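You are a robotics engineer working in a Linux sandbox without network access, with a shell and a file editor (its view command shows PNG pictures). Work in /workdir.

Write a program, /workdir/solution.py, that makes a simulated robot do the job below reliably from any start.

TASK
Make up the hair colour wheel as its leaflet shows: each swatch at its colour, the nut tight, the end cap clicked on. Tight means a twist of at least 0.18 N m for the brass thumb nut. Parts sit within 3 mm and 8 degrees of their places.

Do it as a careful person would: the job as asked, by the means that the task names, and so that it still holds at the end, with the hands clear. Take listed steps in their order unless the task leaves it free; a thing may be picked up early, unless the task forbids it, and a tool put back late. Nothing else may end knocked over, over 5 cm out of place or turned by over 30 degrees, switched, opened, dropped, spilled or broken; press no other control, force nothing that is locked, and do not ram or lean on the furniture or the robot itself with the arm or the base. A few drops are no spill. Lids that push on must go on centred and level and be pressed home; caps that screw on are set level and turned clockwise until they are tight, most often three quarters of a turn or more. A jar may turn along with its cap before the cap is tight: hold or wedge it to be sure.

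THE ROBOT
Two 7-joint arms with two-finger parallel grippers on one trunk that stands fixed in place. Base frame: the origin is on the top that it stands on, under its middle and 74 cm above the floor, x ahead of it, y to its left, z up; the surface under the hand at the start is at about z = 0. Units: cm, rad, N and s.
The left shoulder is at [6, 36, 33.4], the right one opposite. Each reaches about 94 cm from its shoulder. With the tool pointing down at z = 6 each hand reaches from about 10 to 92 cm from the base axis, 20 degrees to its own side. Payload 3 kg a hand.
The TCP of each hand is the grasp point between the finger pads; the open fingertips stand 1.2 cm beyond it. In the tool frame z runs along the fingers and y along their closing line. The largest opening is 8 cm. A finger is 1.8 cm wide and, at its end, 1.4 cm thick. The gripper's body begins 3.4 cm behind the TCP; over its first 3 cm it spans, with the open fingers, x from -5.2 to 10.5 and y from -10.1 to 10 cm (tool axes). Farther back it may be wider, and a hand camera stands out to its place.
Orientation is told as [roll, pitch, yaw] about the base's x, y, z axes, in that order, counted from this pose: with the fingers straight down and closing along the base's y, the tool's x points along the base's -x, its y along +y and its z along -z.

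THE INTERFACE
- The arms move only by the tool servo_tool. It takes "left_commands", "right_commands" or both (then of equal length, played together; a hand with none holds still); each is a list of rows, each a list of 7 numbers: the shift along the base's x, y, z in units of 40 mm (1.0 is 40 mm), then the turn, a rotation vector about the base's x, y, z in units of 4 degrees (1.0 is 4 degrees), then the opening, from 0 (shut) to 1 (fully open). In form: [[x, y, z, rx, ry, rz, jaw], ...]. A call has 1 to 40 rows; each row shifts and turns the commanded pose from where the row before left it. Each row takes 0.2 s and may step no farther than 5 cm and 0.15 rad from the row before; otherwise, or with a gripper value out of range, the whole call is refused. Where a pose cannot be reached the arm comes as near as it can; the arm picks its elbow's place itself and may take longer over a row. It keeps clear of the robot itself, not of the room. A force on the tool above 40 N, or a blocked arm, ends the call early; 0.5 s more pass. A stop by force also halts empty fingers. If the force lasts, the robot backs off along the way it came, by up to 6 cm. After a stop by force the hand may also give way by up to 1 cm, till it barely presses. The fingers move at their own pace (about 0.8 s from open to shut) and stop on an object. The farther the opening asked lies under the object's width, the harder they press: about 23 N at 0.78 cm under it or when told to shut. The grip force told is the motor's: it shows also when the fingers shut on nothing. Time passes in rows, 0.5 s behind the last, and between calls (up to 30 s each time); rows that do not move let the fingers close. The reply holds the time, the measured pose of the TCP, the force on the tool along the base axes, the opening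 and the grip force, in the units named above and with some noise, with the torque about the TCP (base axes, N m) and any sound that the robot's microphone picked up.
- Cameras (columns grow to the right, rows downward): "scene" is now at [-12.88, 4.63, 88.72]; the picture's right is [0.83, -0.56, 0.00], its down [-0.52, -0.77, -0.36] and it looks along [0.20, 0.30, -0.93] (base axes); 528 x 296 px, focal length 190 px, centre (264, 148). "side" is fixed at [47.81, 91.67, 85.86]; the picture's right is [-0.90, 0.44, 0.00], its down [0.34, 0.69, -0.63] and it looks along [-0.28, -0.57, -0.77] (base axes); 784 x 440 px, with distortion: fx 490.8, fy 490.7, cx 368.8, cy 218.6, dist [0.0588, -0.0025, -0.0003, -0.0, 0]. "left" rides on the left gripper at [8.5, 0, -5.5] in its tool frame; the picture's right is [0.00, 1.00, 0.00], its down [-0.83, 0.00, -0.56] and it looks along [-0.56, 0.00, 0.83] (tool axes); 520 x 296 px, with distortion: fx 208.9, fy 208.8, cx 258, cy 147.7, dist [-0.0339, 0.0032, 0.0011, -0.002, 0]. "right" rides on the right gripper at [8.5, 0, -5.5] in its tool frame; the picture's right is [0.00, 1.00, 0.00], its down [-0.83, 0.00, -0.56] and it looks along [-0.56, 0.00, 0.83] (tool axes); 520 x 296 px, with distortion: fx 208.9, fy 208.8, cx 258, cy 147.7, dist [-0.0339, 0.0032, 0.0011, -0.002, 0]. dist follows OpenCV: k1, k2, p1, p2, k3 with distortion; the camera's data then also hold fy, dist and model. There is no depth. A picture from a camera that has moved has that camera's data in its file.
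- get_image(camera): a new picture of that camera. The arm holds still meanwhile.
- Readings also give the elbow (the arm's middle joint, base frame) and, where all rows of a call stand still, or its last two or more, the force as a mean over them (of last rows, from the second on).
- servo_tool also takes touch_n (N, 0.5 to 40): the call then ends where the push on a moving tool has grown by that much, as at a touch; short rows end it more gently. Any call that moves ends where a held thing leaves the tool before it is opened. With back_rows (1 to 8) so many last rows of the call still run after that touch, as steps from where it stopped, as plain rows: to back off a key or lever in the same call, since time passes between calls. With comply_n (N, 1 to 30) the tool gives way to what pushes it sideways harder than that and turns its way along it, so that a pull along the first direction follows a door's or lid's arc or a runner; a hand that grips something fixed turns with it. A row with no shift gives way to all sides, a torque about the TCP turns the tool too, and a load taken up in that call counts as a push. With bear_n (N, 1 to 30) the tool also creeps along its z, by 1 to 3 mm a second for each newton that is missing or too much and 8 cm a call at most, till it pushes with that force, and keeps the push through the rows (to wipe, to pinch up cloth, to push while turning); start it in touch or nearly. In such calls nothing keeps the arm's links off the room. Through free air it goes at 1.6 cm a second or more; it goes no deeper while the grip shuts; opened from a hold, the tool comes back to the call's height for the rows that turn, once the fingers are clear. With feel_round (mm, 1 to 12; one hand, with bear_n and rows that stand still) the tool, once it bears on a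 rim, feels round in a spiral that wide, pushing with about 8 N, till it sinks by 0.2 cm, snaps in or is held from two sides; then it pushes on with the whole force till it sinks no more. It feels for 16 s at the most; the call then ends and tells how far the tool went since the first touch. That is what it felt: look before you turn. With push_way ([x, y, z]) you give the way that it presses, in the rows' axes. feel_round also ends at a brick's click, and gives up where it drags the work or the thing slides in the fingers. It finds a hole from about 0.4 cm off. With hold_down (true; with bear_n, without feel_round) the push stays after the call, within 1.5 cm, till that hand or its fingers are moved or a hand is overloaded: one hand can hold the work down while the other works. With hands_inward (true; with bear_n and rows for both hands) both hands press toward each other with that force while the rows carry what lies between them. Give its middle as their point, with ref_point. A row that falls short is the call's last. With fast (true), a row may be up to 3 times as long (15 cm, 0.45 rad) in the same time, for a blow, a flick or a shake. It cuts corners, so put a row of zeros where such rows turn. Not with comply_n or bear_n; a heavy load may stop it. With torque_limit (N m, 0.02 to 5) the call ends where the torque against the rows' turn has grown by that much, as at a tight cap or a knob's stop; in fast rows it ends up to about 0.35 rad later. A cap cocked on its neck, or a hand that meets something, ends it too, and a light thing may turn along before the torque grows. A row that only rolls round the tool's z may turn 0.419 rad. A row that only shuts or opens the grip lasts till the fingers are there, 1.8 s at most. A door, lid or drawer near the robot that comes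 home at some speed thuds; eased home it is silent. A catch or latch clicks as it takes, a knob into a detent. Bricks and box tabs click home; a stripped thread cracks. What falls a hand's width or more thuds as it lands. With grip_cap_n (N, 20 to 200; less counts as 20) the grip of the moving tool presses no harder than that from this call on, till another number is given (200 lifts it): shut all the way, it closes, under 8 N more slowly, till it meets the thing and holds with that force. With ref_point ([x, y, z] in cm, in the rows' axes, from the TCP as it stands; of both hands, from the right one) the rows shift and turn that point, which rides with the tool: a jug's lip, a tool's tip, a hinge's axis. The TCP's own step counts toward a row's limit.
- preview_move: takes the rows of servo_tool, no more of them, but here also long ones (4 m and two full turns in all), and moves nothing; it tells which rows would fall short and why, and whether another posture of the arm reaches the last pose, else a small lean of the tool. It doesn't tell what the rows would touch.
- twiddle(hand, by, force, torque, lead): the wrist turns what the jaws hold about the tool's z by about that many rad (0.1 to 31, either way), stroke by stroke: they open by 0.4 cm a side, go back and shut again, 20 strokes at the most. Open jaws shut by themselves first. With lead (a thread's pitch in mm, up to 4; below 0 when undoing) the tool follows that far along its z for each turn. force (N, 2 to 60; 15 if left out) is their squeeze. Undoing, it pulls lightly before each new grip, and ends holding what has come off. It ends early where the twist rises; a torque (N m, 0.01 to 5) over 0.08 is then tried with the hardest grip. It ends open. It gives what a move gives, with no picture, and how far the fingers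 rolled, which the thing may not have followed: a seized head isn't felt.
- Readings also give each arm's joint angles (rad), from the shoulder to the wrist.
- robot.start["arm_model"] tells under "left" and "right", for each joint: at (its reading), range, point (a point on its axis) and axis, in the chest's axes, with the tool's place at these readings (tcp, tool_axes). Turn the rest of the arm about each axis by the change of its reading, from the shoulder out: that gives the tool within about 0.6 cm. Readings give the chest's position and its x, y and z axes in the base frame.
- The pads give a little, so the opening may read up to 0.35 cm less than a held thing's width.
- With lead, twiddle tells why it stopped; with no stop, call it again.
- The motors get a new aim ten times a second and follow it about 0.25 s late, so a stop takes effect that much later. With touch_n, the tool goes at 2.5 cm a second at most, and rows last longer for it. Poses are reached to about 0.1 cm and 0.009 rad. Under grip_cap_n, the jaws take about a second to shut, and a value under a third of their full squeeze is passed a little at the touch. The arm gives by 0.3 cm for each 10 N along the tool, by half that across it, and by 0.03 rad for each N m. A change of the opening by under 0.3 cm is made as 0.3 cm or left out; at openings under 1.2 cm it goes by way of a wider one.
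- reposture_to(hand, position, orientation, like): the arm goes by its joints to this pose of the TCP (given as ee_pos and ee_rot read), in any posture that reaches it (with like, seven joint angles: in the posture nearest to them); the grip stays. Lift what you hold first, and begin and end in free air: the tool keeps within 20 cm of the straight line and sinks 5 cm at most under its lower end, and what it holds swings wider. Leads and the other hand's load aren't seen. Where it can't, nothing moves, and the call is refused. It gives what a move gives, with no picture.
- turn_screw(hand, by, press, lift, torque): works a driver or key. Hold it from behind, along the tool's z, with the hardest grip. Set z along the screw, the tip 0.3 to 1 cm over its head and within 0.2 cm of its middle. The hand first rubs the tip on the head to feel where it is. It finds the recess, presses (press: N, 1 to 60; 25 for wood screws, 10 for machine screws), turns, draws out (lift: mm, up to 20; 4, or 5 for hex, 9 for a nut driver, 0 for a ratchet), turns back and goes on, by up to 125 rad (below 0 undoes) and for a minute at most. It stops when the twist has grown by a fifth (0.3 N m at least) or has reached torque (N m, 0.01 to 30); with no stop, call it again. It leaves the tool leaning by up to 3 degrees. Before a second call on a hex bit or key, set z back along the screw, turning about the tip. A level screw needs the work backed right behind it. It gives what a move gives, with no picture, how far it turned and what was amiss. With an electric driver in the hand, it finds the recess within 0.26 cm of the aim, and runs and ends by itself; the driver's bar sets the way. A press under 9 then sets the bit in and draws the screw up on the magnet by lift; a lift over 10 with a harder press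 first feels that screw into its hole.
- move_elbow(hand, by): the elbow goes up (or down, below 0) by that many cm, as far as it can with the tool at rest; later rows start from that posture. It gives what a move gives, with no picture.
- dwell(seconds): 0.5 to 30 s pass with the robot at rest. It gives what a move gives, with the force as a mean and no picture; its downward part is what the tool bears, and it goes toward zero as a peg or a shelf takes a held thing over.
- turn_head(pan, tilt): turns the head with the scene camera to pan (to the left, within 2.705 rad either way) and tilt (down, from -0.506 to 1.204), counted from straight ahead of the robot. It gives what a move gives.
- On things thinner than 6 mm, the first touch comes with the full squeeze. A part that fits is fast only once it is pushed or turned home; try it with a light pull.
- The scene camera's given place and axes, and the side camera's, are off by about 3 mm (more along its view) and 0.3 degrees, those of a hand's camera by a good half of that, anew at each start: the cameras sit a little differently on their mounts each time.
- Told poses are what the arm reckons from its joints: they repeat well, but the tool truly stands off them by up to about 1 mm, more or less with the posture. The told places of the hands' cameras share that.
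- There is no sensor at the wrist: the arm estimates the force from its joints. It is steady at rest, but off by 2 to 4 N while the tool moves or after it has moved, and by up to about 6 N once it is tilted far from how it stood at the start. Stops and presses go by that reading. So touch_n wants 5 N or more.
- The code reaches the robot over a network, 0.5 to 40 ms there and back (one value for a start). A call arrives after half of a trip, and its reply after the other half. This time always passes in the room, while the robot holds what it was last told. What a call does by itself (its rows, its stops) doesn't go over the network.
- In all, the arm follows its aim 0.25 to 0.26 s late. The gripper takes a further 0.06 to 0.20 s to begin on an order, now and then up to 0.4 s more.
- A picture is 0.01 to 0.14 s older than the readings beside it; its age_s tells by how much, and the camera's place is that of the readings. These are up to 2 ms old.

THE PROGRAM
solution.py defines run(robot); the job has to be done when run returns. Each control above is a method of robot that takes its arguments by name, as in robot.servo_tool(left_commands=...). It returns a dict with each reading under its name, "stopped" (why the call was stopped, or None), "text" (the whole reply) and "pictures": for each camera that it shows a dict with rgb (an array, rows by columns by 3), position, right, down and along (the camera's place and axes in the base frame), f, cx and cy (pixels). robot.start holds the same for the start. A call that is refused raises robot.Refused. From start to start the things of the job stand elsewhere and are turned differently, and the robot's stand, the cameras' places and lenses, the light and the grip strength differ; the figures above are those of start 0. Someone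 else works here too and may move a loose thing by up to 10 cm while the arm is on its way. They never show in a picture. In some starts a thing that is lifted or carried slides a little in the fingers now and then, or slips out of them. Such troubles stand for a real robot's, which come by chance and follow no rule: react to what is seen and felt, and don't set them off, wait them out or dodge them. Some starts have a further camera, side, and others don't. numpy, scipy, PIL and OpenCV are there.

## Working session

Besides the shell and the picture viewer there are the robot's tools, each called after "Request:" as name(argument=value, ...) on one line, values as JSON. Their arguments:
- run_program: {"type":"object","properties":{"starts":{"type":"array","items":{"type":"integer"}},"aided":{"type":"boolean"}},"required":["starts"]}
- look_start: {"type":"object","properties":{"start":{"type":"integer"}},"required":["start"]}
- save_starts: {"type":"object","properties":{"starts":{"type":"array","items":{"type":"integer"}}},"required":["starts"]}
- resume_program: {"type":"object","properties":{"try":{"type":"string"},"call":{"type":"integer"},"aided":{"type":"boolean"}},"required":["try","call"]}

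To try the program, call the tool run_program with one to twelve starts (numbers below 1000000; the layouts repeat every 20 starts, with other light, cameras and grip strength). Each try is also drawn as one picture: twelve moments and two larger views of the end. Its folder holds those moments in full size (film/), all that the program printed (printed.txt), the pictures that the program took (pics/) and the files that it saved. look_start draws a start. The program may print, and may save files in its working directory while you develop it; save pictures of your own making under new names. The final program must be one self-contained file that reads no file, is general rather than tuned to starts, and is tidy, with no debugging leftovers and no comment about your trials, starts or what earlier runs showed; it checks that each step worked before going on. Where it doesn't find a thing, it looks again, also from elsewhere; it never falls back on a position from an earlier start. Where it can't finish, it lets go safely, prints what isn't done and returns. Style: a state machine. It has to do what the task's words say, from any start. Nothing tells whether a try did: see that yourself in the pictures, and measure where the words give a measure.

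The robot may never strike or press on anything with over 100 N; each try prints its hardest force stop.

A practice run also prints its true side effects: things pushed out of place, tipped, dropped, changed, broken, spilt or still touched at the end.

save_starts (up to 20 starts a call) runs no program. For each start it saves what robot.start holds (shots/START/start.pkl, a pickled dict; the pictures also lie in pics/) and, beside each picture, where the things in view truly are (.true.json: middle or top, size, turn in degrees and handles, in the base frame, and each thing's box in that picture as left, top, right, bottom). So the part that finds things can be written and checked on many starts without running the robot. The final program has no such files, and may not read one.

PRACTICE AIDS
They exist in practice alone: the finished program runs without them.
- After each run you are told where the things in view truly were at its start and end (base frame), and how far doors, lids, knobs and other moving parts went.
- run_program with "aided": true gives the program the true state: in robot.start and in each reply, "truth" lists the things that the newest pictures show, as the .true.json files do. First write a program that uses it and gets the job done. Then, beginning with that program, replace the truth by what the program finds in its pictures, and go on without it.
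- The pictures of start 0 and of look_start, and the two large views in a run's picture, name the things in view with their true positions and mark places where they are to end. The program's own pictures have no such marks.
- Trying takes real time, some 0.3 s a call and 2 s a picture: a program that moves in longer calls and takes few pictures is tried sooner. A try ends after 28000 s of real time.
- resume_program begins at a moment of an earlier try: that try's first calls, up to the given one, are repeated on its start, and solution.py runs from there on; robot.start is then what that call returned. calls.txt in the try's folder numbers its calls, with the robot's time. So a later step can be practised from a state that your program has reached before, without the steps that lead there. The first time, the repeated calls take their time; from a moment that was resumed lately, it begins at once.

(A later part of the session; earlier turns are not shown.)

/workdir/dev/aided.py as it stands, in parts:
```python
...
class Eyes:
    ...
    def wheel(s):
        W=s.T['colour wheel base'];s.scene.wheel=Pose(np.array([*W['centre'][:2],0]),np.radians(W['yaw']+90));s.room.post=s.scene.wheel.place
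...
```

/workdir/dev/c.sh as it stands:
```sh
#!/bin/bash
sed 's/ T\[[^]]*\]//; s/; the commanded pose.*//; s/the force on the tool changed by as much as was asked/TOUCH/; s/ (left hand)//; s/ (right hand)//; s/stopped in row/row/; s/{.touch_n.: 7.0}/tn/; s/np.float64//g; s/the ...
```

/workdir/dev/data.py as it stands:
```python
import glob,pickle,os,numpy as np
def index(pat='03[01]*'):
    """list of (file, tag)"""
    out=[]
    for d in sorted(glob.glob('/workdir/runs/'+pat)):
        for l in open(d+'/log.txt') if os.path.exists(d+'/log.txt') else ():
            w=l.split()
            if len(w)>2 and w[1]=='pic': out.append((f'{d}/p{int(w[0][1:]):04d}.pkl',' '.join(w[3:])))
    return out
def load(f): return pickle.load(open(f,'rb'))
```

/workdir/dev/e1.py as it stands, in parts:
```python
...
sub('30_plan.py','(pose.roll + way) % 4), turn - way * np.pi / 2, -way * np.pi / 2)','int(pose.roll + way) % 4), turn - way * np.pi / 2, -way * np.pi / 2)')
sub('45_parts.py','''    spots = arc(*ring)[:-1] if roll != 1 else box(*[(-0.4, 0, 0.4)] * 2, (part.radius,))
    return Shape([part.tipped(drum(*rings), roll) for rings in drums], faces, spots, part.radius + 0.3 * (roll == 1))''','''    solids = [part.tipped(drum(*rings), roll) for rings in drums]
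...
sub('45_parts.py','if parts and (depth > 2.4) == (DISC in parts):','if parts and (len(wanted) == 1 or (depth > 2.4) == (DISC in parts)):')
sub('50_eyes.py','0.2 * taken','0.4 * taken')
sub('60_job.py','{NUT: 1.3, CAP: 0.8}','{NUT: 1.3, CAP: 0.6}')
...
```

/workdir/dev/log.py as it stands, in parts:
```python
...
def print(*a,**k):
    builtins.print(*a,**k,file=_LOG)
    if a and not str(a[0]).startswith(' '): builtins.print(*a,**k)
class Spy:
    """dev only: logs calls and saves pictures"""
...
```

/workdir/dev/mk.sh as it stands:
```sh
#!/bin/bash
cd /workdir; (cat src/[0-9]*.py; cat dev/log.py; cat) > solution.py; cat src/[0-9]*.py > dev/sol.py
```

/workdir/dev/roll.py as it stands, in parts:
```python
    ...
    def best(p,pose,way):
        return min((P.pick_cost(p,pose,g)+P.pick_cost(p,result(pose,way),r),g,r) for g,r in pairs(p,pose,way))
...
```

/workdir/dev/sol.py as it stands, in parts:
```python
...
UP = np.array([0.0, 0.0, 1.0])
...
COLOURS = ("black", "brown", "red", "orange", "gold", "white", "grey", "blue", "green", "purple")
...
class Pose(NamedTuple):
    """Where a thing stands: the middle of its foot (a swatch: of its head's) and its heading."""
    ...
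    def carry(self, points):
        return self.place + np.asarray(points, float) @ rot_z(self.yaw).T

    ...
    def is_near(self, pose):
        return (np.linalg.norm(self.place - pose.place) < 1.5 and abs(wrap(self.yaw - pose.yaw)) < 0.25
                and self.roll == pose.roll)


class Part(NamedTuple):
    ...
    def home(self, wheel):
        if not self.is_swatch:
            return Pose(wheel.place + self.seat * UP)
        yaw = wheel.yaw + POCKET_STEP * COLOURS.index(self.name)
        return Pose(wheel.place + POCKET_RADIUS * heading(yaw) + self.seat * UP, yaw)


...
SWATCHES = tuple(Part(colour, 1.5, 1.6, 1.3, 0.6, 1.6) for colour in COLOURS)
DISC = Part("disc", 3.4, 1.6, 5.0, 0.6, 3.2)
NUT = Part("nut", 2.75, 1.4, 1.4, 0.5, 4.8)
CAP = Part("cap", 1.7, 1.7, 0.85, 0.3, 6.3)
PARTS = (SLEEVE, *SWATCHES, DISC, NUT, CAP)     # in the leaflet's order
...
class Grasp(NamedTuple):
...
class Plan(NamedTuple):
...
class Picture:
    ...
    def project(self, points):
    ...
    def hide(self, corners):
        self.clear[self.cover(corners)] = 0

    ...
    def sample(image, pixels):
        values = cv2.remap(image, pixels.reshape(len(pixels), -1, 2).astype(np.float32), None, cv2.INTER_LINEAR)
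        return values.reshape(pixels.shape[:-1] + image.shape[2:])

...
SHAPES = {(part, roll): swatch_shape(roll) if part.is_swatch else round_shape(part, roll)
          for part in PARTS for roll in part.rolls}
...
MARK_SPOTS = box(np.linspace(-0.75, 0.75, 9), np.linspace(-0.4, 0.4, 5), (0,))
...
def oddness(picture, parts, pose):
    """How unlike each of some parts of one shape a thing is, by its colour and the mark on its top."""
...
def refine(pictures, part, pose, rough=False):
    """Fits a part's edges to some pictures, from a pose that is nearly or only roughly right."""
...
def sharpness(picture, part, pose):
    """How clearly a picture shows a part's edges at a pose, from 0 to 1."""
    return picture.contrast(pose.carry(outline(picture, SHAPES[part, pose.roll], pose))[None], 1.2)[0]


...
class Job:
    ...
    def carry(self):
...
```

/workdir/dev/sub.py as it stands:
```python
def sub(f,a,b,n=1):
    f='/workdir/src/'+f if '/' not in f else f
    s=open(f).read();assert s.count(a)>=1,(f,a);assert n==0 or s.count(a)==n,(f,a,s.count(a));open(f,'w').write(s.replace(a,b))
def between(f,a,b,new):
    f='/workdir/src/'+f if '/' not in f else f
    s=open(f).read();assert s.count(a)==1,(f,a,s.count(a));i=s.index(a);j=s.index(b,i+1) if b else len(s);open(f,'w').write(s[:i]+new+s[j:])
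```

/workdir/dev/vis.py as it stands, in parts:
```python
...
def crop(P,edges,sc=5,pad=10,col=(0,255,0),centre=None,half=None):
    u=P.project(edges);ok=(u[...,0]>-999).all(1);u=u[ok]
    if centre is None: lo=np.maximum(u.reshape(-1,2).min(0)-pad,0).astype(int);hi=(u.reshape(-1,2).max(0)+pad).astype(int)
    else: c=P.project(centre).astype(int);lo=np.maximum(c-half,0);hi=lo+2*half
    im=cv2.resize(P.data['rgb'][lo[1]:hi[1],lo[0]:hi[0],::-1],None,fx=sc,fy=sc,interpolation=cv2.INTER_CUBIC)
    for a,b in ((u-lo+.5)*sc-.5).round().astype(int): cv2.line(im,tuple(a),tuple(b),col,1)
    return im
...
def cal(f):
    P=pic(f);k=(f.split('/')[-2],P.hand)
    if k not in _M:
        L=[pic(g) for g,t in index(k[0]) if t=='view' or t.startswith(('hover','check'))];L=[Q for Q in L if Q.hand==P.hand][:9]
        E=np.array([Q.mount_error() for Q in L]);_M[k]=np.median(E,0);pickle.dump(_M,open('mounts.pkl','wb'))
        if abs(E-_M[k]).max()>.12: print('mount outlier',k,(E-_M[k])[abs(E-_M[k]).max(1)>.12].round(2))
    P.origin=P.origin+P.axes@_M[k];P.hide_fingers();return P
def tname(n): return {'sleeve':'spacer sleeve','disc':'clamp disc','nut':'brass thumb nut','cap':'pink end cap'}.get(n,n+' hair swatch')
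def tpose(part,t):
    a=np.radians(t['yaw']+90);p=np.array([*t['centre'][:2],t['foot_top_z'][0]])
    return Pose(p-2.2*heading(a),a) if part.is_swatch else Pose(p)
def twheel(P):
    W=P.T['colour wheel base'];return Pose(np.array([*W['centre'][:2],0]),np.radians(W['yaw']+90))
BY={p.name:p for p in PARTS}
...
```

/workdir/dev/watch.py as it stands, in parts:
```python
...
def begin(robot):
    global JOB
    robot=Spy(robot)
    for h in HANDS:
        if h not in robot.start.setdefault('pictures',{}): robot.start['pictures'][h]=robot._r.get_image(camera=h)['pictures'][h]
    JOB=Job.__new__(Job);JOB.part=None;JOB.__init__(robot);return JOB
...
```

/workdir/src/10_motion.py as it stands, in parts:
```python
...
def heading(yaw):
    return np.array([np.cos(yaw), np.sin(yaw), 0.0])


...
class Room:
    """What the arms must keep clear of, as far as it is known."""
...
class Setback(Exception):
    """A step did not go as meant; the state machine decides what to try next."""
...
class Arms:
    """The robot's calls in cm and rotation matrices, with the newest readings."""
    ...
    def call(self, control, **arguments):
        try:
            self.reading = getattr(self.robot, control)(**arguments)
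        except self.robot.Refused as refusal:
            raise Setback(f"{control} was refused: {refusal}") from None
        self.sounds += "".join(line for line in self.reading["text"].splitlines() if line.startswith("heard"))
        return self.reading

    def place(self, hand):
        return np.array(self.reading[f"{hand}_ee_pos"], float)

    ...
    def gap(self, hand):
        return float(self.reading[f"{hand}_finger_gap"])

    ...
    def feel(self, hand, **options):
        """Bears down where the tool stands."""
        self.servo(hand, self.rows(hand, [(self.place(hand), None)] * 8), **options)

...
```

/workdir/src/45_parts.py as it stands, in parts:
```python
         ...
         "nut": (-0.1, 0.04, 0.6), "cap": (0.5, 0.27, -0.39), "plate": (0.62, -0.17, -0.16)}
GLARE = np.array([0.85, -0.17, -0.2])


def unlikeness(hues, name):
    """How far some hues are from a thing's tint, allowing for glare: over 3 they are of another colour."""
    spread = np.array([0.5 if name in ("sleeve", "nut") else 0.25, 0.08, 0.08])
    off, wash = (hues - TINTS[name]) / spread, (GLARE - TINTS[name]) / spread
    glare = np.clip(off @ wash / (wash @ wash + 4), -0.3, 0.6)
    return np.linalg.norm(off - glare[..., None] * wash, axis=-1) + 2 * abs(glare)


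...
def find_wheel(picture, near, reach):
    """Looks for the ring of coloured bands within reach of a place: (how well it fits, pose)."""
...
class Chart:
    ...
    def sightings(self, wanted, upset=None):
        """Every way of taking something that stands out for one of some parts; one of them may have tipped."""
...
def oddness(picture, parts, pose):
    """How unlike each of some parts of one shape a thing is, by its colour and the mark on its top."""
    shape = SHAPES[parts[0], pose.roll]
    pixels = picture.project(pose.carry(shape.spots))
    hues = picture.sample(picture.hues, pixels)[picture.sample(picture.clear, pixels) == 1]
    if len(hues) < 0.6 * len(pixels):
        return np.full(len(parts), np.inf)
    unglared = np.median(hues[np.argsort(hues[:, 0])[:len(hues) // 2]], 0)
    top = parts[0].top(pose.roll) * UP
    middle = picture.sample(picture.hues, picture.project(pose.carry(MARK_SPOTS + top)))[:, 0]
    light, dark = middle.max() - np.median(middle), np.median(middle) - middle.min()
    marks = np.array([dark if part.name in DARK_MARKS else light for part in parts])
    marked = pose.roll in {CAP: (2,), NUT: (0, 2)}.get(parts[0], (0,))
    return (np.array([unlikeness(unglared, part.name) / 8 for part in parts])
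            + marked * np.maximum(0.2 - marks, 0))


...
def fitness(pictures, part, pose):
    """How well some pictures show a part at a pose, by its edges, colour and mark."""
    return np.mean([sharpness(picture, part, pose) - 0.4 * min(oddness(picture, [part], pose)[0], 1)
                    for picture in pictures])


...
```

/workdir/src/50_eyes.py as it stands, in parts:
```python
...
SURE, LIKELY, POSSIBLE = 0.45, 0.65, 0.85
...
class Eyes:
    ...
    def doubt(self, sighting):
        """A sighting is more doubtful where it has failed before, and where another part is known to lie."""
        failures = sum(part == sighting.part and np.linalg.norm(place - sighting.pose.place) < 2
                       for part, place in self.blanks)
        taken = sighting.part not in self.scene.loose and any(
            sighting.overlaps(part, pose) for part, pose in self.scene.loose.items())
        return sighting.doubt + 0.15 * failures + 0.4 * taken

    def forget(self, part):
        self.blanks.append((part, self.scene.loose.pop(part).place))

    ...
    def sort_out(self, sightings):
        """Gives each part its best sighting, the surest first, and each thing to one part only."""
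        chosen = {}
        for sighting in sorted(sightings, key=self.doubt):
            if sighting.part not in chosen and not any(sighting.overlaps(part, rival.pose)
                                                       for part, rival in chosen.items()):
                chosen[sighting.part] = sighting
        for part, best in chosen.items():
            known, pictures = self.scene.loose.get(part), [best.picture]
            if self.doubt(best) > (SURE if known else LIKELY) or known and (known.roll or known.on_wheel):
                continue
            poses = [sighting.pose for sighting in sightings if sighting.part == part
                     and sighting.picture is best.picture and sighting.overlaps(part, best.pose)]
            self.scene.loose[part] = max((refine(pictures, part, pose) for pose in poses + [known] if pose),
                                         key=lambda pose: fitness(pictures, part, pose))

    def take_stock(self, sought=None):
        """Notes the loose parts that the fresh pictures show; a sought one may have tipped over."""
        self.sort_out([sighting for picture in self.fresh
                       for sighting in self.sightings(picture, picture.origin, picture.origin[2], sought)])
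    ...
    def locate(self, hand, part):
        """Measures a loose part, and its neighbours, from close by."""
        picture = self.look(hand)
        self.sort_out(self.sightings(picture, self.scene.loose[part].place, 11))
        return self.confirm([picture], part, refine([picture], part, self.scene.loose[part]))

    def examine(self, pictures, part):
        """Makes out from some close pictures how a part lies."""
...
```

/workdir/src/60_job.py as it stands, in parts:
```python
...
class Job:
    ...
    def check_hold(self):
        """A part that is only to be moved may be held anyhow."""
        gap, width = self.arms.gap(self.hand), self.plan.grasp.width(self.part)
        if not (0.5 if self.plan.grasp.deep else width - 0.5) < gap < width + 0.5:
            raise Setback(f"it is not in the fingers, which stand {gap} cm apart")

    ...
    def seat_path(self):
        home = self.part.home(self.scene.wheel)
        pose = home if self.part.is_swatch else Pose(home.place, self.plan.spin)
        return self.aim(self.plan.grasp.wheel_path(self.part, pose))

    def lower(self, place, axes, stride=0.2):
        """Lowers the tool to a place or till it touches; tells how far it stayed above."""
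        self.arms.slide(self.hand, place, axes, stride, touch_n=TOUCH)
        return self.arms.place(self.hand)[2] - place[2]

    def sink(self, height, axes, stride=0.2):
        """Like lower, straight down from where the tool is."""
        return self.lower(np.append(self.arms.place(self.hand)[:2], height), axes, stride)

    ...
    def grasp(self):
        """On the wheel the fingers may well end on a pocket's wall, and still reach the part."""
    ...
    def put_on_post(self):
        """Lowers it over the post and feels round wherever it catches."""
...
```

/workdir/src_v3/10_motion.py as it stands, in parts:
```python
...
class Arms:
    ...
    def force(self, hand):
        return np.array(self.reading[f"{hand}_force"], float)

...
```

View /workdir/a.png

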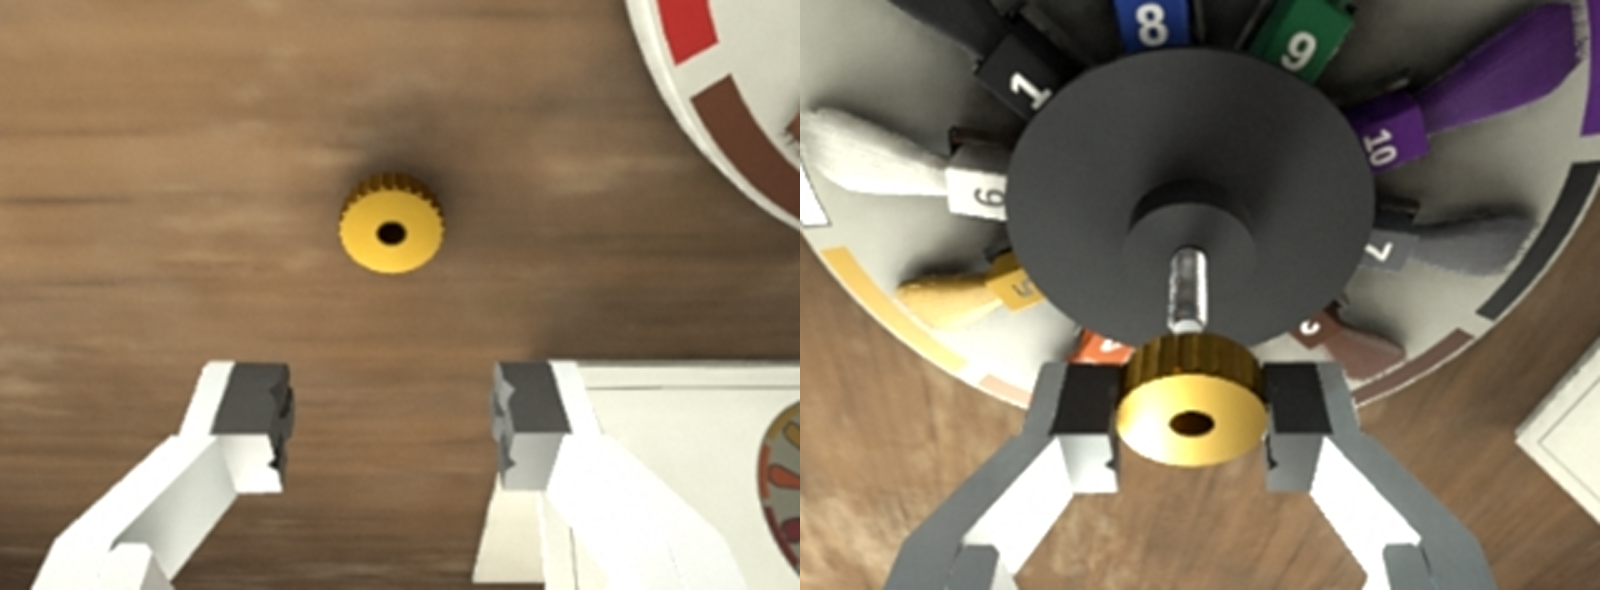

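```bash
cd /workdir; grep -n "PLAN\|SEE\|SITS\|^[a-z!]" runs/042_start209/log.txt | head -50 | cut -c1-120; cd dev; cat > t1.py <<'EOF'
from vis import *
I=index('042_start209');ims=[]
tb=Pose(np.array([25.1,-34.9,0])-2.2*heading(np.radians(14)),np.radians(14));tg=Pose(np.array([10.2,-21.5,0])-2.2*heading(np.radians(160)),np.radians(160))
for f,t in I:
    if t=='view' or t in('hover black','hover grey'):
        P=cal(f)
        for nm,q in (('black',tb),('grey',tg)):
            u=P.project(q.place)
            if not(30<u[0]<490 and 30<u[1]<266): continue
            px=P.project(q.carry(SHAPES[BY['black'],0].spots));h=P.sample(P.hues,px);ug=np.median(h[np.argsort(h[:,0])[:len(h)//2]],0)
            print(f[-8:],t,nm,ug,oddness(P,[BY['black'],BY['grey']],q),'table',P.sample(P.tones-P.hues,px).mean(0))
            ims.append(cv2.resize(crop(P,np.zeros((0,2,3)),4,centre=q.carry([2,0,0]),half=int(1200/np.linalg.norm(P.origin-q.place))),(250,250)))
while len(ims)%6: ims.append(ims[0]*0)
cv2.imwrite('/workdir/a.png',np.vstack([np.hstack(ims[i:i+6]) for i in range(0,len(ims),6)]))
EOF
timeout 200 python3 t1.py
```

```text
25:     PLAN sleeve right [120. -23.   0.] fetch [20.   0.4  0. ] room 3.63
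27:     SEE 25 sleeve n1 r0 [18.2 28.   0. ] f0.50
41:     PLAN sleeve right [340.   0.   0.] direct None room 2.15
43:     SEE 41 sleeve n1 r0 [20.1  0.5  0. ] f0.58
44:sleeve: it has moved
49:     PLAN sleeve right [260.   0.   0.] direct None room 3.0
51:     SEE 47 sleeve n1 r0 [20.1  0.4  0. ] f0.55
73:!! sits 70 sleeve True [-0.02  0.12 -0.05] 0.34
81:     PLAN black left [180.  35.  38.] fetch [32.  18.4  0. ] room 1.77
83:     SEE 78 black n1 r0 [ 12.3 -22.3   0. ] f0.50
97:     PLAN black left [  0. -10.   0.] direct None room 3.69
99:     SEE 94 black n1 r0 [31.7 18.6  0. ] f0.45
116:     SITS 112 black True [-0.04  0.04  0.  ] 0.4
119:     PLAN brown left [180.   0.   0.] direct None room 2.28
121:     SEE 115 brown n1 r0 [43.4  8.2  0. ] f0.41
139:     SITS 134 brown True [-0.06  0.    0.  ] 0.54
146:     PLAN red right [180. -18.   0.] direct None room 5.54
148:     SEE 141 red n1 r0 [ 34.3 -40.8   0. ] f0.70
165:     SITS 159 red True [-0.08  0.1   0.  ] 0.69
169:     PLAN orange right [0. 0. 0.] direct None room 7.2
171:     SEE 163 orange n1 r0 [  4.8 -13.1   0. ] f0.64
189:     SITS 182 orange True [-0.07  0.1   0.  ] 0.59
193:     PLAN gold right [  0.  45. -38.] fetch [ 35.  -35.5   0. ] room 6.28
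195:     SEE 186 gold n1 r0 [ 17.2 -44.4   0. ] f0.66
208:     PLAN gold right [ 0. 10.  0.] direct None room 4.27
210:     SEE 201 gold n1 r0 [ 35.  -35.5   0. ] f0.49
230:     SITS 222 gold True [0.01 0.26 0.  ] 0.65
233:     PLAN white right [180.   0.   0.] direct None room 4.7
235:     SEE 225 white n1 r0 [17.8 14.3  0. ] f0.66
257:     SITS 248 white True [ 0.07 -0.06  0.  ] 0.5
260:     PLAN grey right [0. 0. 0.] direct None room 3.76
262:!! see 251 grey n1 r0 [31.8 18.1  0. ] f-0.19
263:grey: it is not where it seemed to be
268:     SITS 256 grey False [-0.26  0.16  0.  ] 0.21
284:     SEE 271 grey n3 r3 [2.  3.7 0. ] f0.30
285:grey: neither arm reaches it
290:     SITS 276 grey False [-0.3   0.17  0.  ] 0.21
307:!! see 292 grey n3 r1 [1.8 3.9 0. ] f0.25
308:grey: it is not where it seemed to be
313:     SITS 297 grey False [-0.29  0.16  0.  ] 0.19
349:     SEE 332 grey n3 r0 [ 23.  -35.4   0. ] f0.38
357:     PLAN grey left [180. -18.   0.] direct None room 3.53
359:     SEE 340 grey n1 r0 [ 23.1 -35.4   0. ] f0.42
381:grey: it has slid in the fingers
397:     SEE 380 grey n3 r0 [38.   3.4  0. ] f0.39
401:     PLAN grey left [0. 0. 0.] direct None room 4.04
403:     SEE 384 grey n1 r0 [38.   3.5  0. ] f0.38
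421:     SITS 403 grey True [ 0.22 -0.03  0.  ] 0.45
425:     PLAN blue left [0. 0. 0.] direct None room 5.13
427:     SEE 407 blue n1 r0 [23.8  4.9  0. ] f0.65
0012.pkl view grey [ 0.112 -0.173 -0.224] [inf inf] table [4.816 0.222 0.292]
0015.pkl view black [-0.742 -0.16  -0.201] [0.036 0.395] table [4.732 0.22  0.283]
0015.pkl view grey [-0.227 -0.171 -0.215] [0.094 0.154] table [4.538 0.216 0.277]
0078.pkl hover black black [-0.425 -0.183 -0.212] [inf inf] table [2.175 0.101 0.131]
0078.pkl hover black grey [-0.132 -0.19  -0.253] [0.159 0.092] table [4.403 0.222 0.29 ]
0340.pkl hover grey black [-0.607 -0.176 -0.224] [0.03 0.32] table [4.804 0.216 0.282]
0340.pkl hover grey grey [-0.15   0.014  0.014] [0.702 0.693] table [4.6   0.222 0.282]
```

View /workdir/a.png

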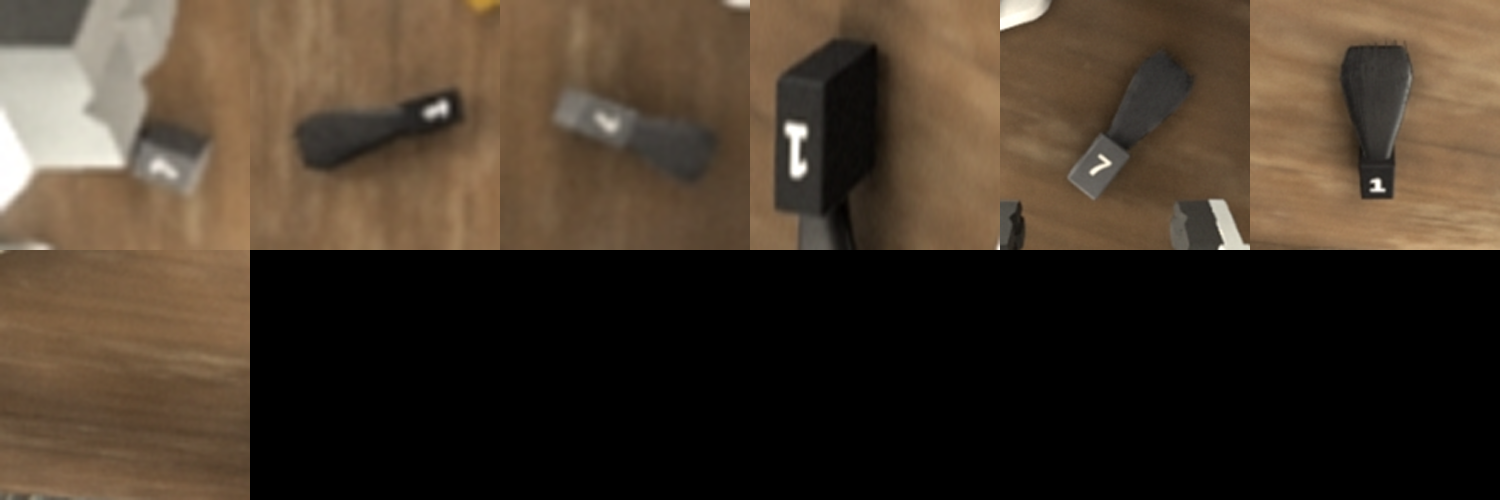

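```bash
cd /workdir/dev; cat > t2.py <<'EOF'
from vis import *
import collections,pickle
R=[]
for f,t in index('0[34]*'):
    w=t.split()
    if not w or w[0] not in('view','hover') or '042' in f: continue
    P=cal(f)
    for p in SWATCHES:
        tr=P.T.get(tname(p.name))
        if not tr or tr['tilt']>5 or tr['centre'][2]>1: continue
        q=tpose(p,tr)
        if w[0]=='hover' and np.linalg.norm(q.place-P.place*[1,1,0])>13: continue
        px=P.project(q.carry(SHAPES[p,0].spots))
        if (P.sample(P.clear,px)==1).mean()<1 or sharpness(P,p,q)<.1: continue
        q=refine([P],p,q);px=P.project(q.carry(SHAPES[p,0].spots))
        h=P.sample(P.hues,px);ug=np.median(h[np.argsort(h[:,0])[:len(h)//2]],0)
        m=P.sample(P.hues,P.project(q.carry(MARK_SPOTS+1.6*UP)))[:,0]
        R.append((f,w[0],p.name,np.linalg.norm(q.place-P.origin),ug,m.max()-np.median(m),np.median(m),np.median(h[6:,0]),oddness(P,SWATCHES,q)))
pickle.dump(R,open('t2.pkl','wb'))
EOF
timeout 570 python3 t2.py; cat > t3.py <<'EOF'
import pickle,numpy as np
from sol import *
np.set_printoptions(precision=2,suppress=True,linewidth=200)
R=pickle.load(open('t2.pkl','rb'))
for kind in('view','hover'):
  for n in COLOURS:
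    L=[r for r in R if r[1]==kind and r[2]==n];k=COLOURS.index(n);pc=lambda v:np.percentile(v,[0,2,10,50,90,98,100])
    mar=np.array([np.delete(r[8],k).min()-r[8][k] for r in L]);bad=[COLOURS[np.argmin(r[8])] for r in L if np.argmin(r[8])!=k]
    print(kind,n,len(L),'L',pc([r[4][0] for r in L]),*(('digit',pc([r[5] for r in L])) if n in('black','grey') else()),'margin',pc(mar)[:4],{b:bad.count(b) for b in bad})
EOF
python3 t3.py
```

```text
mount outlier ('041_start6', 'right') [[-0.48  0.01  0.31]
 [-0.43 -0.02  0.32]]
view black 70 L [-1.04 -0.92 -0.89 -0.78 -0.65 -0.54 -0.54] digit [0.49 0.5  0.53 0.85 1.15 1.68 1.85] margin [0.24 0.25 0.3  0.37] {}
view brown 89 L [-0.49 -0.46 -0.43 -0.32 -0.19 -0.14 -0.04] margin [0.28 0.38 0.43 0.49] {}
view red 67 L [-0.4  -0.39 -0.36 -0.29 -0.15 -0.08 -0.01] margin [0.35 0.59 0.78 1.01] {}
view orange 75 L [-0.12 -0.11 -0.08  0.03  0.15  0.19  0.21] margin [0.29 0.38 0.54 0.64] {}
view gold 63 L [0.03 0.03 0.05 0.15 0.21 0.26 0.27] margin [0.37 0.43 0.6  0.73] {}
view white 88 L [0.62 0.67 0.7  0.87 0.94 0.95 0.97] margin [0.14 0.18 0.24 0.39] {}
view grey 81 L [-0.26 -0.24 -0.12  0.12  0.2   0.24  0.26] digit [0.2  0.21 0.27 0.38 0.49 0.66 0.75] margin [-0.06 -0.02  0.05  0.16] {'black': 5}
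view blue 74 L [-0.39 -0.3  -0.25 -0.14 -0.06 -0.04 -0.01] margin [0.65 0.75 0.81 0.92] {}
view green 83 L [-0.44 -0.42 -0.38 -0.21 -0.08  0.    0.03] margin [0.89 0.9  0.95 1.11] {}
view purple 77 L [-0.22 -0.2  -0.19 -0.09 -0.03  0.02  0.06] margin [0.74 0.84 0.95 1.23] {}
hover black 37 L [-0.95 -0.95 -0.85 -0.68 -0.5  -0.48 -0.46] digit [0.96 1.07 1.16 1.48 1.78 1.93 1.94] margin [0.17 0.19 0.22 0.32] {}
hover brown 41 L [-0.44 -0.43 -0.42 -0.27 -0.1  -0.05  0.06] margin [0.27 0.28 0.3  0.4 ] {}
hover red 39 L [-0.36 -0.35 -0.33 -0.26 -0.12 -0.07 -0.06] margin [0.85 0.85 0.97 1.15] {}
hover orange 47 L [-0.17 -0.16 -0.05  0.07  0.23  0.32  0.38] margin [0.4  0.41 0.47 0.58] {}
hover gold 42 L [0.06 0.09 0.11 0.22 0.4  0.47 0.49] margin [0.54 0.6  0.64 0.72] {}
hover white 39 L [0.61 0.66 0.77 0.9  0.99 1.08 1.17] margin [0.26 0.28 0.35 0.42] {}
hover grey 49 L [-0.09 -0.03  0.12  0.2   0.28  0.31  0.32] digit [0.33 0.35 0.46 0.63 0.79 0.85 0.87] margin [0.06 0.07 0.12 0.15] {}
hover blue 58 L [-0.28 -0.26 -0.21 -0.09  0.05  0.15  0.19] margin [0.56 0.58 0.76 1.04] {}
hover green 60 L [-0.37 -0.36 -0.32 -0.17 -0.06 -0.02  0.04] margin [0.99 1.02 1.06 1.25] {}
hover purple 65 L [-0.2  -0.19 -0.12 -0.02  0.05  0.1   0.11] margin [0.92 0.96 1.09 1.25] {}
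```

```bash
cd /workdir/dev; cat > e2.py <<'EOF'
from sub import *
sub('45_parts.py','''GLARE = np.array([0.85, -0.17, -0.2])
''','''GLARE = np.array([0.85, -0.17, -0.2])
# Only their brightness tells these apart; it keeps within these bounds in light and shade.
SHADES = {"black": (-np.inf, -0.47), "grey": (-0.27, 0.4), "white": (0.55, np.inf)}
''')
sub('45_parts.py','''    return (np.array([unlikeness(unglared, part.name) / 8 for part in parts])
            + marked * np.maximum(0.2 - marks, 0))
''','''    shades = np.array([np.clip(unglared[0], *SHADES.get(part.name, (-np.inf, np.inf))) for part in parts])
    return (np.array([unlikeness(unglared, part.name) / 8 for part in parts])
            + marked * (np.maximum(0.2 - marks, 0) + abs(shades - unglared[0])))
''')
sub('50_eyes.py','''                                         key=lambda pose: fitness(pictures, part, pose))
''','''                                         key=lambda pose: fitness(pictures, part, pose))
            for rival, pose in list(self.scene.loose.items()):
                if rival not in chosen and self.doubt(best) < SURE and pose.is_near(best.pose):
                    self.forget(rival)      # the thing that was taken for it is this part
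''')
sub('50_eyes.py','''        self.sort_out(self.sightings(picture, self.scene.loose[part].place, 11))
''','''        self.sort_out(self.sightings(picture, self.scene.loose[part].place, 11))
        if part not in self.scene.loose:
            raise Setback("another part lies there")
''')
EOF
python3 e2.py; ./mk.sh < watch.py; cat > t4.py <<'EOF'
from vis import *
import collections,pickle,re
R=[]
for d in sorted({f.split('/')[-2] for f,t in index('0[34]*')}):
    if d.startswith('042'): continue
    last=None
    for f,t in index(d):
        w=t.split()
        if not w: continue
        if w[0] in('over-check','over-survey','check'): last=f
        if w[0]!='wheel' or len(w)<2 or w[1] not in('sleeve','disc','nut','cap'): continue
        P=cal(f)
        if 'colour wheel base' not in P.T or last is None: continue
        W=twheel(P);p=BY[w[1]]
        if np.linalg.norm((P.place-W.place)[:2])>1: continue
        held=Pose(np.append(P.place[:2],P.place[2]-1.2-p.grip_foot))
        for c in SHAPES[p,0].solids: P.hide(held.carry(1.2*c-.2*UP))
        a=find_wheel(P,W.place,2)[1];O=cal(last)
        if 'colour wheel base' not in O.T: continue
        o=find_wheel(O,twheel(O).place,4)[1];e=lambda q,W=W:((q.place-W.place)@P.axes)[:2]
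        b=refine([P],DISC,DISC.home(W)) if p in(NUT,CAP) else W
        R.append((f,p.name));print(f[-22:],f'{p.name:6s}','hover',e(a).round(2),'overview',e(o,twheel(O)).round(2),'disc',e(b).round(2),flush=True)
EOF
timeout 500 python3 t4.py | sort -k2,2 | cut -c1-100
```

```text
/030_start18/p0531.pkl cap    hover [ 0.01 -0.02] overview [0.01 0.04] disc [-0.04  0.02]
/031_start11/p0370.pkl cap    hover [-0.07 -0.05] overview [-0.05  0.05] disc [-0.03 -0.04]
/031_start12/p0353.pkl cap    hover [0.25 0.03] overview [ 0.05 -0.07] disc [0.27 0.01]
/041_start12/p1028.pkl cap    hover [-0.07 -0.25] overview [ 0.02 -0.05] disc [-0.   -0.08]
s/030_start4/p0423.pkl cap    hover [0.05 0.06] overview [-0.02  0.08] disc [0.13 0.03]
s/030_start6/p0461.pkl cap    hover [-0.04  0.03] overview [-0.04 -0.08] disc [-0.03  0.1 ]
s/031_start1/p0467.pkl cap    hover [0.08 0.08] overview [-0.    0.08] disc [ 0.12 -0.02]
s/031_start7/p0364.pkl cap    hover [0.05 0.09] overview [ 0.02 -0.02] disc [0.1  0.17]
s/031_start9/p0470.pkl cap    hover [0.16 0.01] overview [0.06 0.05] disc [ 0.09 -0.09]
s/040_start0/p1273.pkl cap    hover [ 0.06 -0.09] overview [0.07 0.03] disc [ 0.12 -0.07]
s/040_start2/p1043.pkl cap    hover [0.07 0.01] overview [0.01 0.06] disc [ 0.13 -0.01]
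/030_start18/p0471.pkl disc   hover [ 0.06 -0.01] overview [0.08 0.03] disc [0. 0.]
/031_start11/p0324.pkl disc   hover [-0.04 -0.05] overview [ 0.07 -0.05] disc [0. 0.]
/031_start12/p0303.pkl disc   hover [-0.05 -0.06] overview [0.12 0.06] disc [0. 0.]
/041_start12/p0846.pkl disc   hover [ 0.07 -0.05] overview [-0.04  0.04] disc [0. 0.]
s/030_start4/p0379.pkl disc   hover [-0.02 -0.06] overview [-0.13 -0.07] disc [0. 0.]
s/030_start6/p0384.pkl disc   hover [0.07 0.01] overview [0.   0.07] disc [0. 0.]
s/031_start1/p0422.pkl disc   hover [ 0.04 -0.08] overview [ 0.03 -0.04] disc [0. 0.]
s/031_start3/p0382.pkl disc   hover [ 0.06 -0.02] overview [ 0.09 -0.04] disc [0. 0.]
s/031_start7/p0319.pkl disc   hover [-0.   -0.01] overview [-0.09  0.02] disc [0. 0.]
s/031_start9/p0427.pkl disc   hover [0.08 0.  ] overview [0.01 0.12] disc [0. 0.]
s/040_start0/p0839.pkl disc   hover [0.05 0.03] overview [-0.06 -0.03] disc [0. 0.]
s/040_start2/p0690.pkl disc   hover [ 0.03 -0.07] overview [ 0.05 -0.02] disc [0. 0.]
/030_start18/p0492.pkl nut    hover [ 0.05 -0.03] overview [ 0.06 -0.02] disc [ 0.07 -0.05]
/031_start11/p0347.pkl nut    hover [-0.02  0.05] overview [-0.06  0.05] disc [-0.   -0.01]
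/031_start12/p0325.pkl nut    hover [-0.05 -0.03] overview [-0.06 -0.06] disc [-0.06 -0.04]
/041_start12/p0963.pkl nut    hover [ 0.05 -0.03] overview [-0.04  0.04] disc [ 0.15 -0.08]
s/030_start4/p0398.pkl nut    hover [-0.02  0.09] overview [-0.02  0.02] disc [-0.    0.05]
s/030_start6/p0431.pkl nut    hover [0.07 0.01] overview [ 0.1  -0.01] disc [ 0.17 -0.01]
s/031_start1/p0444.pkl nut    hover [0.1  0.05] overview [0.05 0.06] disc [ 0.06 -0.05]
s/031_start3/p0423.pkl nut    hover [0.17 0.03] overview [ 0.07 -0.09] disc [0.2  0.08]
s/031_start7/p0337.pkl nut    hover [ 0.01 -0.  ] overview [-0.02  0.01] disc [ 0.05 -0.09]
s/031_start9/p0449.pkl nut    hover [0.09 0.01] overview [0.08 0.  ] disc [ 0.08 -0.02]
s/039_start2/p0775.pkl nut    hover [0.01 0.01] overview [-0.06 -0.1 ] disc [-0.64 -0.04]
s/040_start0/p0975.pkl nut    hover [ 0.13 -0.03] overview [0.06 0.05] disc [ 0.18 -0.02]
s/040_start2/p0742.pkl nut    hover [ 0.05 -0.06] overview [ 0.06 -0.02] disc [ 0.09 -0.09]
/039_start11/p0095.pkl sleeve hover [-0.01 -0.09] overview [ 0.02 -0.02] disc [0. 0.]
/041_start11/p0146.pkl sleeve hover [-0.01 -0.05] overview [ 0.02 -0.  ] disc [0. 0.]
/041_start12/p0111.pkl sleeve hover [0.02 0.21] overview [-0.03  0.04] disc [0. 0.]
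/041_start19/p0184.pkl sleeve hover [-0.01 -0.12] overview [0.08 0.13] disc [0. 0.]
s/030_start4/p0062.pkl sleeve hover [ 0.01 -0.04] overview [ 0.13 -0.06] disc [0. 0.]
s/039_start0/p0030.pkl sleeve hover [0.01 0.14] overview [-0.03  0.04] disc [0. 0.]
s/039_start0/p0036.pkl sleeve hover [-0.01  0.08] overview [-0.03  0.04] disc [0. 0.]
s/039_start0/p0048.pkl sleeve hover [0.07 0.16] overview [0.04 0.02] disc [0. 0.]
s/039_start2/p0033.pkl sleeve hover [-0.    0.02] overview [0.07 0.04] disc [0. 0.]
s/039_start2/p0039.pkl sleeve hover [-0.04  0.01] overview [0.08 0.04] disc [0. 0.]
s/040_start0/p0030.pkl sleeve hover [-0.01  0.12] overview [-0.02  0.01] disc [0. 0.]
s/040_start0/p0036.pkl sleeve hover [-0.02  0.06] overview [-0.02  0.01] disc [0. 0.]
s/040_start0/p0050.pkl sleeve hover [0.05 0.14] overview [0.01 0.02] disc [0. 0.]
s/040_start2/p0027.pkl sleeve hover [ 0.04 -0.07] overview [ 0.07 -0.05] disc [0. 0.]
s/040_start2/p0033.pkl sleeve hover [-0.02 -0.06] overview [ 0.08 -0.05] disc [0. 0.]
s/040_start2/p0153.pkl sleeve hover [0.03 0.03] overview [-0.03  0.08] disc [0. 0.]
s/041_start6/p0063.pkl sleeve hover [0.05 0.01] overview [0.01 0.34] disc [0. 0.]
```

```bash
cd /workdir; sed -n "570,577p" runs/042_start209/calls.txt | cut -c1-160; grep -n "^  #573\|^  #575\|^  #581" runs/042_start209/log.txt | cut -c1-520; cd dev; cat > x1.py <<'EOF'
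def run(robot):
    robot=Spy(robot);A=Arms(robot,Room());h='right';A.jaw[h]=0
    def tr(tag):
        T={t['name']:t for t in robot.get_image(camera=h).get('truth') or []};T|={t['name']:t for t in robot.get_image(camera='scene').get('truth') or []}
        print(tag,A.place(h),A.force(h) if hasattr(A,'force') else A.reading[h+'_force'],A.gap(h),[(T[n]['centre'],T[n]['yaw'],T[n]['tilt']) for n in('colour wheel base','brass thumb nut') if n in T],A.reading['stopped'])
    tr('start')
    A.feel(h,bear_n=8);tr('bear')
    if A.place(h)[2]>8:
        A.feel(h,bear_n=8,feel_round=3);tr('feel')
    for k in range(3):
        A.call('twiddle',hand=h,by=2*np.pi,force=15,torque=.3,lead=1.25);A.jaw[h]=A.gap(h);tr('tw')
EOF
cat watch.py x1.py | ./mk.sh
```

```text
570 1001.8 s twiddle
571 1003.1 s servo_tool
572 1053.4 s twiddle
573 1054.2 s servo_tool
574 1105.1 s twiddle
575 1105.8 s servo_tool
576 1119.2 s twiddle
577 1120.7 s servo_tool
608:  #573 t951.1 servo r {'bear_n': 8,'feel_round': 3} p[30.1,-14.7,6.95] r[0.0,0.004,-1.416] F[-1.6,-1.1,1.2] T[-0.19,0.02,0.1] g2.69 q[-1.1,-0.2,2.0,2.9,0.9,0.2,1.5] the right tool went since the first touch: [-0.74,-0.24,-0.29] | stopped in row 8 (right hand): the force on the tool passed its limit at 42 N (the readings are from after the stop); the commanded pose is now the measured one
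610:  #575 t1001.8 twidd r {'by': 12.57,'force': 15,'torque': 0.3,'lead': 1.25} p[28.59,-15.14,6.4] r[-0.002,-0.002,-1.417] F[-1.5,1.1,-2.0] T[-0.32,-0.07,-0.03] g4.25 q[-0.7,-0.5,1.8,2.9,1.3,0.5,1.2] fingers rolled: 12.566 | strokes: 5
616:  #581 t1119.2 twidd r {'by': 12.57,'force': 15,'torque': 0.3,'lead': 1.25} p[27.71,-15.65,6.23] r[-0.001,0.01,1.133] F[-5.3,-2.7,-0.2] T[0.11,-0.21,0.01] g2.57 q[-1.0,-0.2,2.0,2.9,1.0,0.2,-1.1] stopped: the force on the tool passed its limit at 40 N (the readings are from after the stop); the commanded pose is now the measured one | fingers rolled: 0.541 | strokes: 1
```

Request:
resume_program(try="042_start209", call=572, aided=true)

```text
start 209: the program ran to its end; ended at 960 s after 17 calls; force stops 3, the hardest at 48 N; side effects: none; picture: runs/043_start209/film.png
truly, at the start (base frame, cm): colour wheel base middle [31.0, -14.5, 3.6], turned -90.0 degrees; black hair swatch middle [25.1, -34.9, 0.8], turned -76.0 degrees; brown hair swatch middle [41.4, 7.3, 0.8], turned 116.0 degrees; red hair swatch middle [36.5, -41.4, 0.8], turned -104.0 degrees; orange hair swatch middle [5.6, -11.0, 0.8], turned -19.0 degrees; gold hair swatch middle [18.9, -42.9, 0.8], turned -47.0 degrees; white hair swatch middle [18.3, 12.2, 0.8], turned -170.0 degrees; grey hair swatch middle [10.2, -21.5, 0.8], turned 70.0 degrees; blue hair swatch middle [25.5, 6.4, 0.8], turned -49.0 degrees; green hair swatch middle [42.9, 14.7, 0.8], turned -115.0 degrees; purple hair swatch middle [42.0, -32.4, 0.8], turned 13.0 degrees; spacer sleeve middle [18.3, 28.0, 0.8], turned 98.0 degrees; clamp disc middle [45.2, -56.4, 0.8], turned -44.0 degrees; brass thumb nut middle [12.4, -54.8, 0.7], turned -44.0 degrees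; pink end cap middle [26.3, 13.3, 0.9], turned 180.0 degrees; wheel leaflet middle [59.3, -5.5, 13.3], turned -91.0 degrees
truly, at the end (base frame, cm): colour wheel base middle [31.0, -14.5, 3.6], turned -90.0 degrees; black hair swatch middle [24.7, -10.0, 2.4], turned 54.0 degrees; brown hair swatch middle [37.2, -19.0, 2.4], turned -126.0 degrees; red hair swatch middle [33.4, -21.8, 2.4], turned -162.0 degrees; orange hair swatch middle [28.6, -21.8, 2.4], turned 161.0 degrees; gold hair swatch middle [24.8, -19.0, 2.4], turned 126.0 degrees; white hair swatch middle [23.4, -14.5, 2.4], turned 90.0 degrees; grey hair swatch middle [38.7, -14.5, 2.4], turned -90.0 degrees; blue hair swatch middle [28.6, -7.2, 2.4], turned 18.0 degrees; green hair swatch middle [33.4, -7.2, 2.4], turned -19.0 degrees; purple hair swatch middle [37.2, -10.0, 2.4], turned -54.0 degrees; spacer sleeve middle [31.1, -14.5, 2.4], turned 20.0 degrees; clamp disc middle [31.0, -14.5, 4.0], turned 56.0 degrees; brass thumb nut middle [49.3, -37.2, 0.7], turned 172.0 degrees; pink end cap middle [26.3, 13.3, 0.9], turned 180.0 degrees; wheel leaflet middle [59.3, -5.5, 13.3], turned -91.0 degrees
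start [ 30.33 -14.65   8.45] [-2.5, -1.1, -0.5] 0.08 [([31.0, -14.5, 3.6], -90.0, 0), ([49.3, -37.2, 0.7], 172.0, 180)] the jaws are shut, and hold nothing
bear [ 30.25 -14.69   8.5 ] [-2.6, -0.3, 0.9] 0.08 [([31.0, -14.5, 3.6], -90.0, 0), ([49.3, -37.2, 0.7], 172.0, 180)] None
feel [ 29.36 -15.21   8.42] [-4.5, -2.2, 16.3] 0.0 [([31.0, -14.5, 3.6], -90.0, 0), ([49.3, -37.2, 0.7], 172.0, 180)] None
tw [ 29.16 -15.33   8.65] [-1.7, -0.4, 0.1] 0.08 [([31.0, -14.5, 3.6], -90.0, 0), ([49.3, -37.2, 0.7], 172.0, 180)] the jaws are shut, and hold nothing
tw [ 29.16 -15.33   8.65] [-1.8, -0.4, 0.1] 0.08 [([31.0, -14.5, 3.6], -90.0, 0), ([49.3, -37.2, 0.7], 172.0, 180)] the jaws are shut, and hold nothing
tw [ 29.16 -15.33   8.65] [-1.7, -0.4, 0.0] 0.08 [([31.0, -14.5, 3.6], -90.0, 0), ([49.3, -37.2, 0.7], 172.0, 180)] the jaws are shut, and hold nothing
```

```bash
cd /workdir; n=$(grep -n "PLAN nut" runs/042_start201/log.txt | head -1 | cut -d: -f1); sed -n "$((n-2)),$((n+12))p" runs/042_start201/log.txt | dev/c.sh q 200;  t=$(sed -n "$((n-1))p" runs/042_start201/log.txt | grep -o " t[0-9.]*" | head -1 | tr -d ' t'); grep -A3 " $t s" runs/042_start201/calls.txt
```

```text
  #339 t542.1 servo l  p[35.06,37.16,17.22] r[0.001,0.0,-2.794] F[1.8,-1.0,-0.2] g3.98 q[-0.8,-0.8,1.0,3.0,0.9,0.9,-3.5] 
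  #340 t544.9 repos l  p[19.56,6.91,7.67] r[-0.002,-0.002,-3.136] F[1.4,0.1,0.5] g3.98 q[0.3,0.0,0.8,3.0,-0.1,0.2,-1.9] dq 0.06 
     PLAN nut left [180.   0.   0.] direct None room 11.59
  #341 pic left hover nut
     SEE 341 nut n1 r0 [19.6  6.9  0. ] f0.62
  #343 t547.2 servo l tn p[19.58,6.87,3.27] r[-0.002,-0.002,3.138] F[2.0,-1.7,0.6] g3.98 q[0.7,0.3,0.2,2.8,-0.9,0.1,-1.3] 
  #344 t549.1 servo l tn p[19.55,6.89,1.77] r[0.004,0.005,3.138] F[2.2,-0.8,-0.2] g3.98 q[0.8,0.3,0.1,2.8,-1.1,0.0,-1.2] 
  #345 t550.2 servo l  p[19.55,6.9,1.78] r[0.004,0.005,3.138] F[2.2,-0.9,-0.2] g2.6 q[0.8,0.3,0.1,2.8,-1.1,0.0,-1.2] 
  #346 t551.4 servo l  p[19.55,6.96,7.63] r[-0.002,-0.002,-3.138] F[0.7,0.4,-1.2] g2.6 q[0.2,0.0,0.9,3.0,-0.1,0.2,-1.9] 
  #347 t554.4 repos l  p[46.03,21.76,19.54] r[-0.246,0.466,2.316] F[0.8,1.4,-2.8] g2.6 q[0.5,-0.1,-0.4,2.8,-1.4,-0.1,-2.4] dq 0.07 
  #348 reposture_to REFUSED it found no way there; nothing moved {'position': [35.05, 37.16, 9.78], 'orientation': [-0.0, -0.0, 1.75], 'like': [0.55, 0.27, -0.71, 2.54, -2.72, -0.43, -1.92]}
  #349 t556.0 repos l  p[41.67,26.43,13.49] r[-0.207,0.286,2.004] F[-0.9,2.5,-2.6] g2.6 q[0.5,0.1,-0.5,2.6,-2.1,-0.2,-2.1] dq 0.06 
  #350 t557.5 repos l  p[35.02,37.18,9.73] r[0.002,0.0,1.745] F[1.2,-1.2,-0.5] g2.6 q[0.6,0.3,-0.8,2.5,-2.7,-0.4,-2.0] dq 0.05 
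  #351 pic left wheel nut
  #353 t558.7 servo l tn p[34.96,37.2,9.46] r[0.002,0.0,1.745] F[1.3,-0.8,-0.2] g2.6 q[0.6,0.3,-0.7,2.5,-2.7,-0.4,-2.0] 
333 544.9 s reposture_to
334 544.9 s get_image
335 544.9 s preview_move
336 547.2 s servo_tool
337 549.1 s servo_tool
338 550.2 s servo_tool
```

```bash
cd /workdir/dev; cat > e3.py <<'EOF'
from sub import *
between('60_job.py','''        """Lowers it over the post and feels round''','''        if self.part == NUT and height < 0.25''','''        """Lowers it over the post; where it catches, a push lets the chamfers guide it, or else it feels round."""
        hover, (place, axes) = self.seat_path()
        self.lower(hover[0] - 0.4 * UP, axes)
        for attempt in range(5):
            height = self.sink(place[2], axes)
            self.check_hold()
            if height < {NUT: 1.3, CAP: 0.6}.get(self.part, 2.0):
                break
            self.arms.feel(self.hand, bear_n=8, **({"feel_round": 3} if attempt % 2 else {}))
        else:
            raise Setback("it does not go down the post")
''')
EOF
python3 e3.py; cat > x2.py <<'EOF'
def setup(robot,W,L,hand,loose):
    J=begin(robot);J.hand=hand;J.scene.wheel=Pose(np.array([*W[:2],0]),np.radians(W[2]+90));J.room.post=J.scene.wheel.place
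    a=np.radians(L[2]+90);J.room.leaflet=Pose(np.array([*L[:2],0])-9.65*heading(a),a)
    J.scene.loose={p:Pose(np.array([*v,0])) for p,v in loose.items()};J.scene.fitted=[p for p in PARTS if p not in loose];J.part=list(loose)[0]
    return J
def tr(tag):
    A=JOB.arms;h=JOB.hand;T={t['name']:t for t in A.robot.get_image(camera=h).get('truth') or []}
    print(tag,A.place(h),A.reading[h+'_force'],A.gap(h),[(T[n]['centre'],T[n]['yaw'],T[n]['tilt']) for n in('colour wheel base','brass thumb nut') if n in T],str(A.reading['stopped'])[:50])
def run(robot):
    J=setup(robot,(34.95,37.2,-88),(59.4,35.5,-90),'left',{NUT:(19.55+E[0],6.9),CAP:(40,81)})
    J.plan=Plan(Grasp('left',np.pi),np.radians(100)-np.pi);J.taken=J.scene.loose[NUT]
    J.grasp();J.carry();J.scene.wheel=Pose(np.array([34.95+E[1],37.2+E[2],0]),J.scene.wheel.yaw);tr('hover')
    call=J.arms.call
    def spy(c,**k):
        r=call(c,**k)
        if c=='twiddle' or 'bear_n' in k or 'comply_n' in k: tr(c[:5]+str([x for x in k if 'comm' not in x and x not in('hand','by','force','torque','lead')]))
        return r
    J.arms.call=spy
    try: J.put_on_post()()
    except Setback as e: print(e)
EOF
(cat watch.py x2.py; echo "E=(0.3,0,0)") | ./mk.sh
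```

```text
(no output)
```

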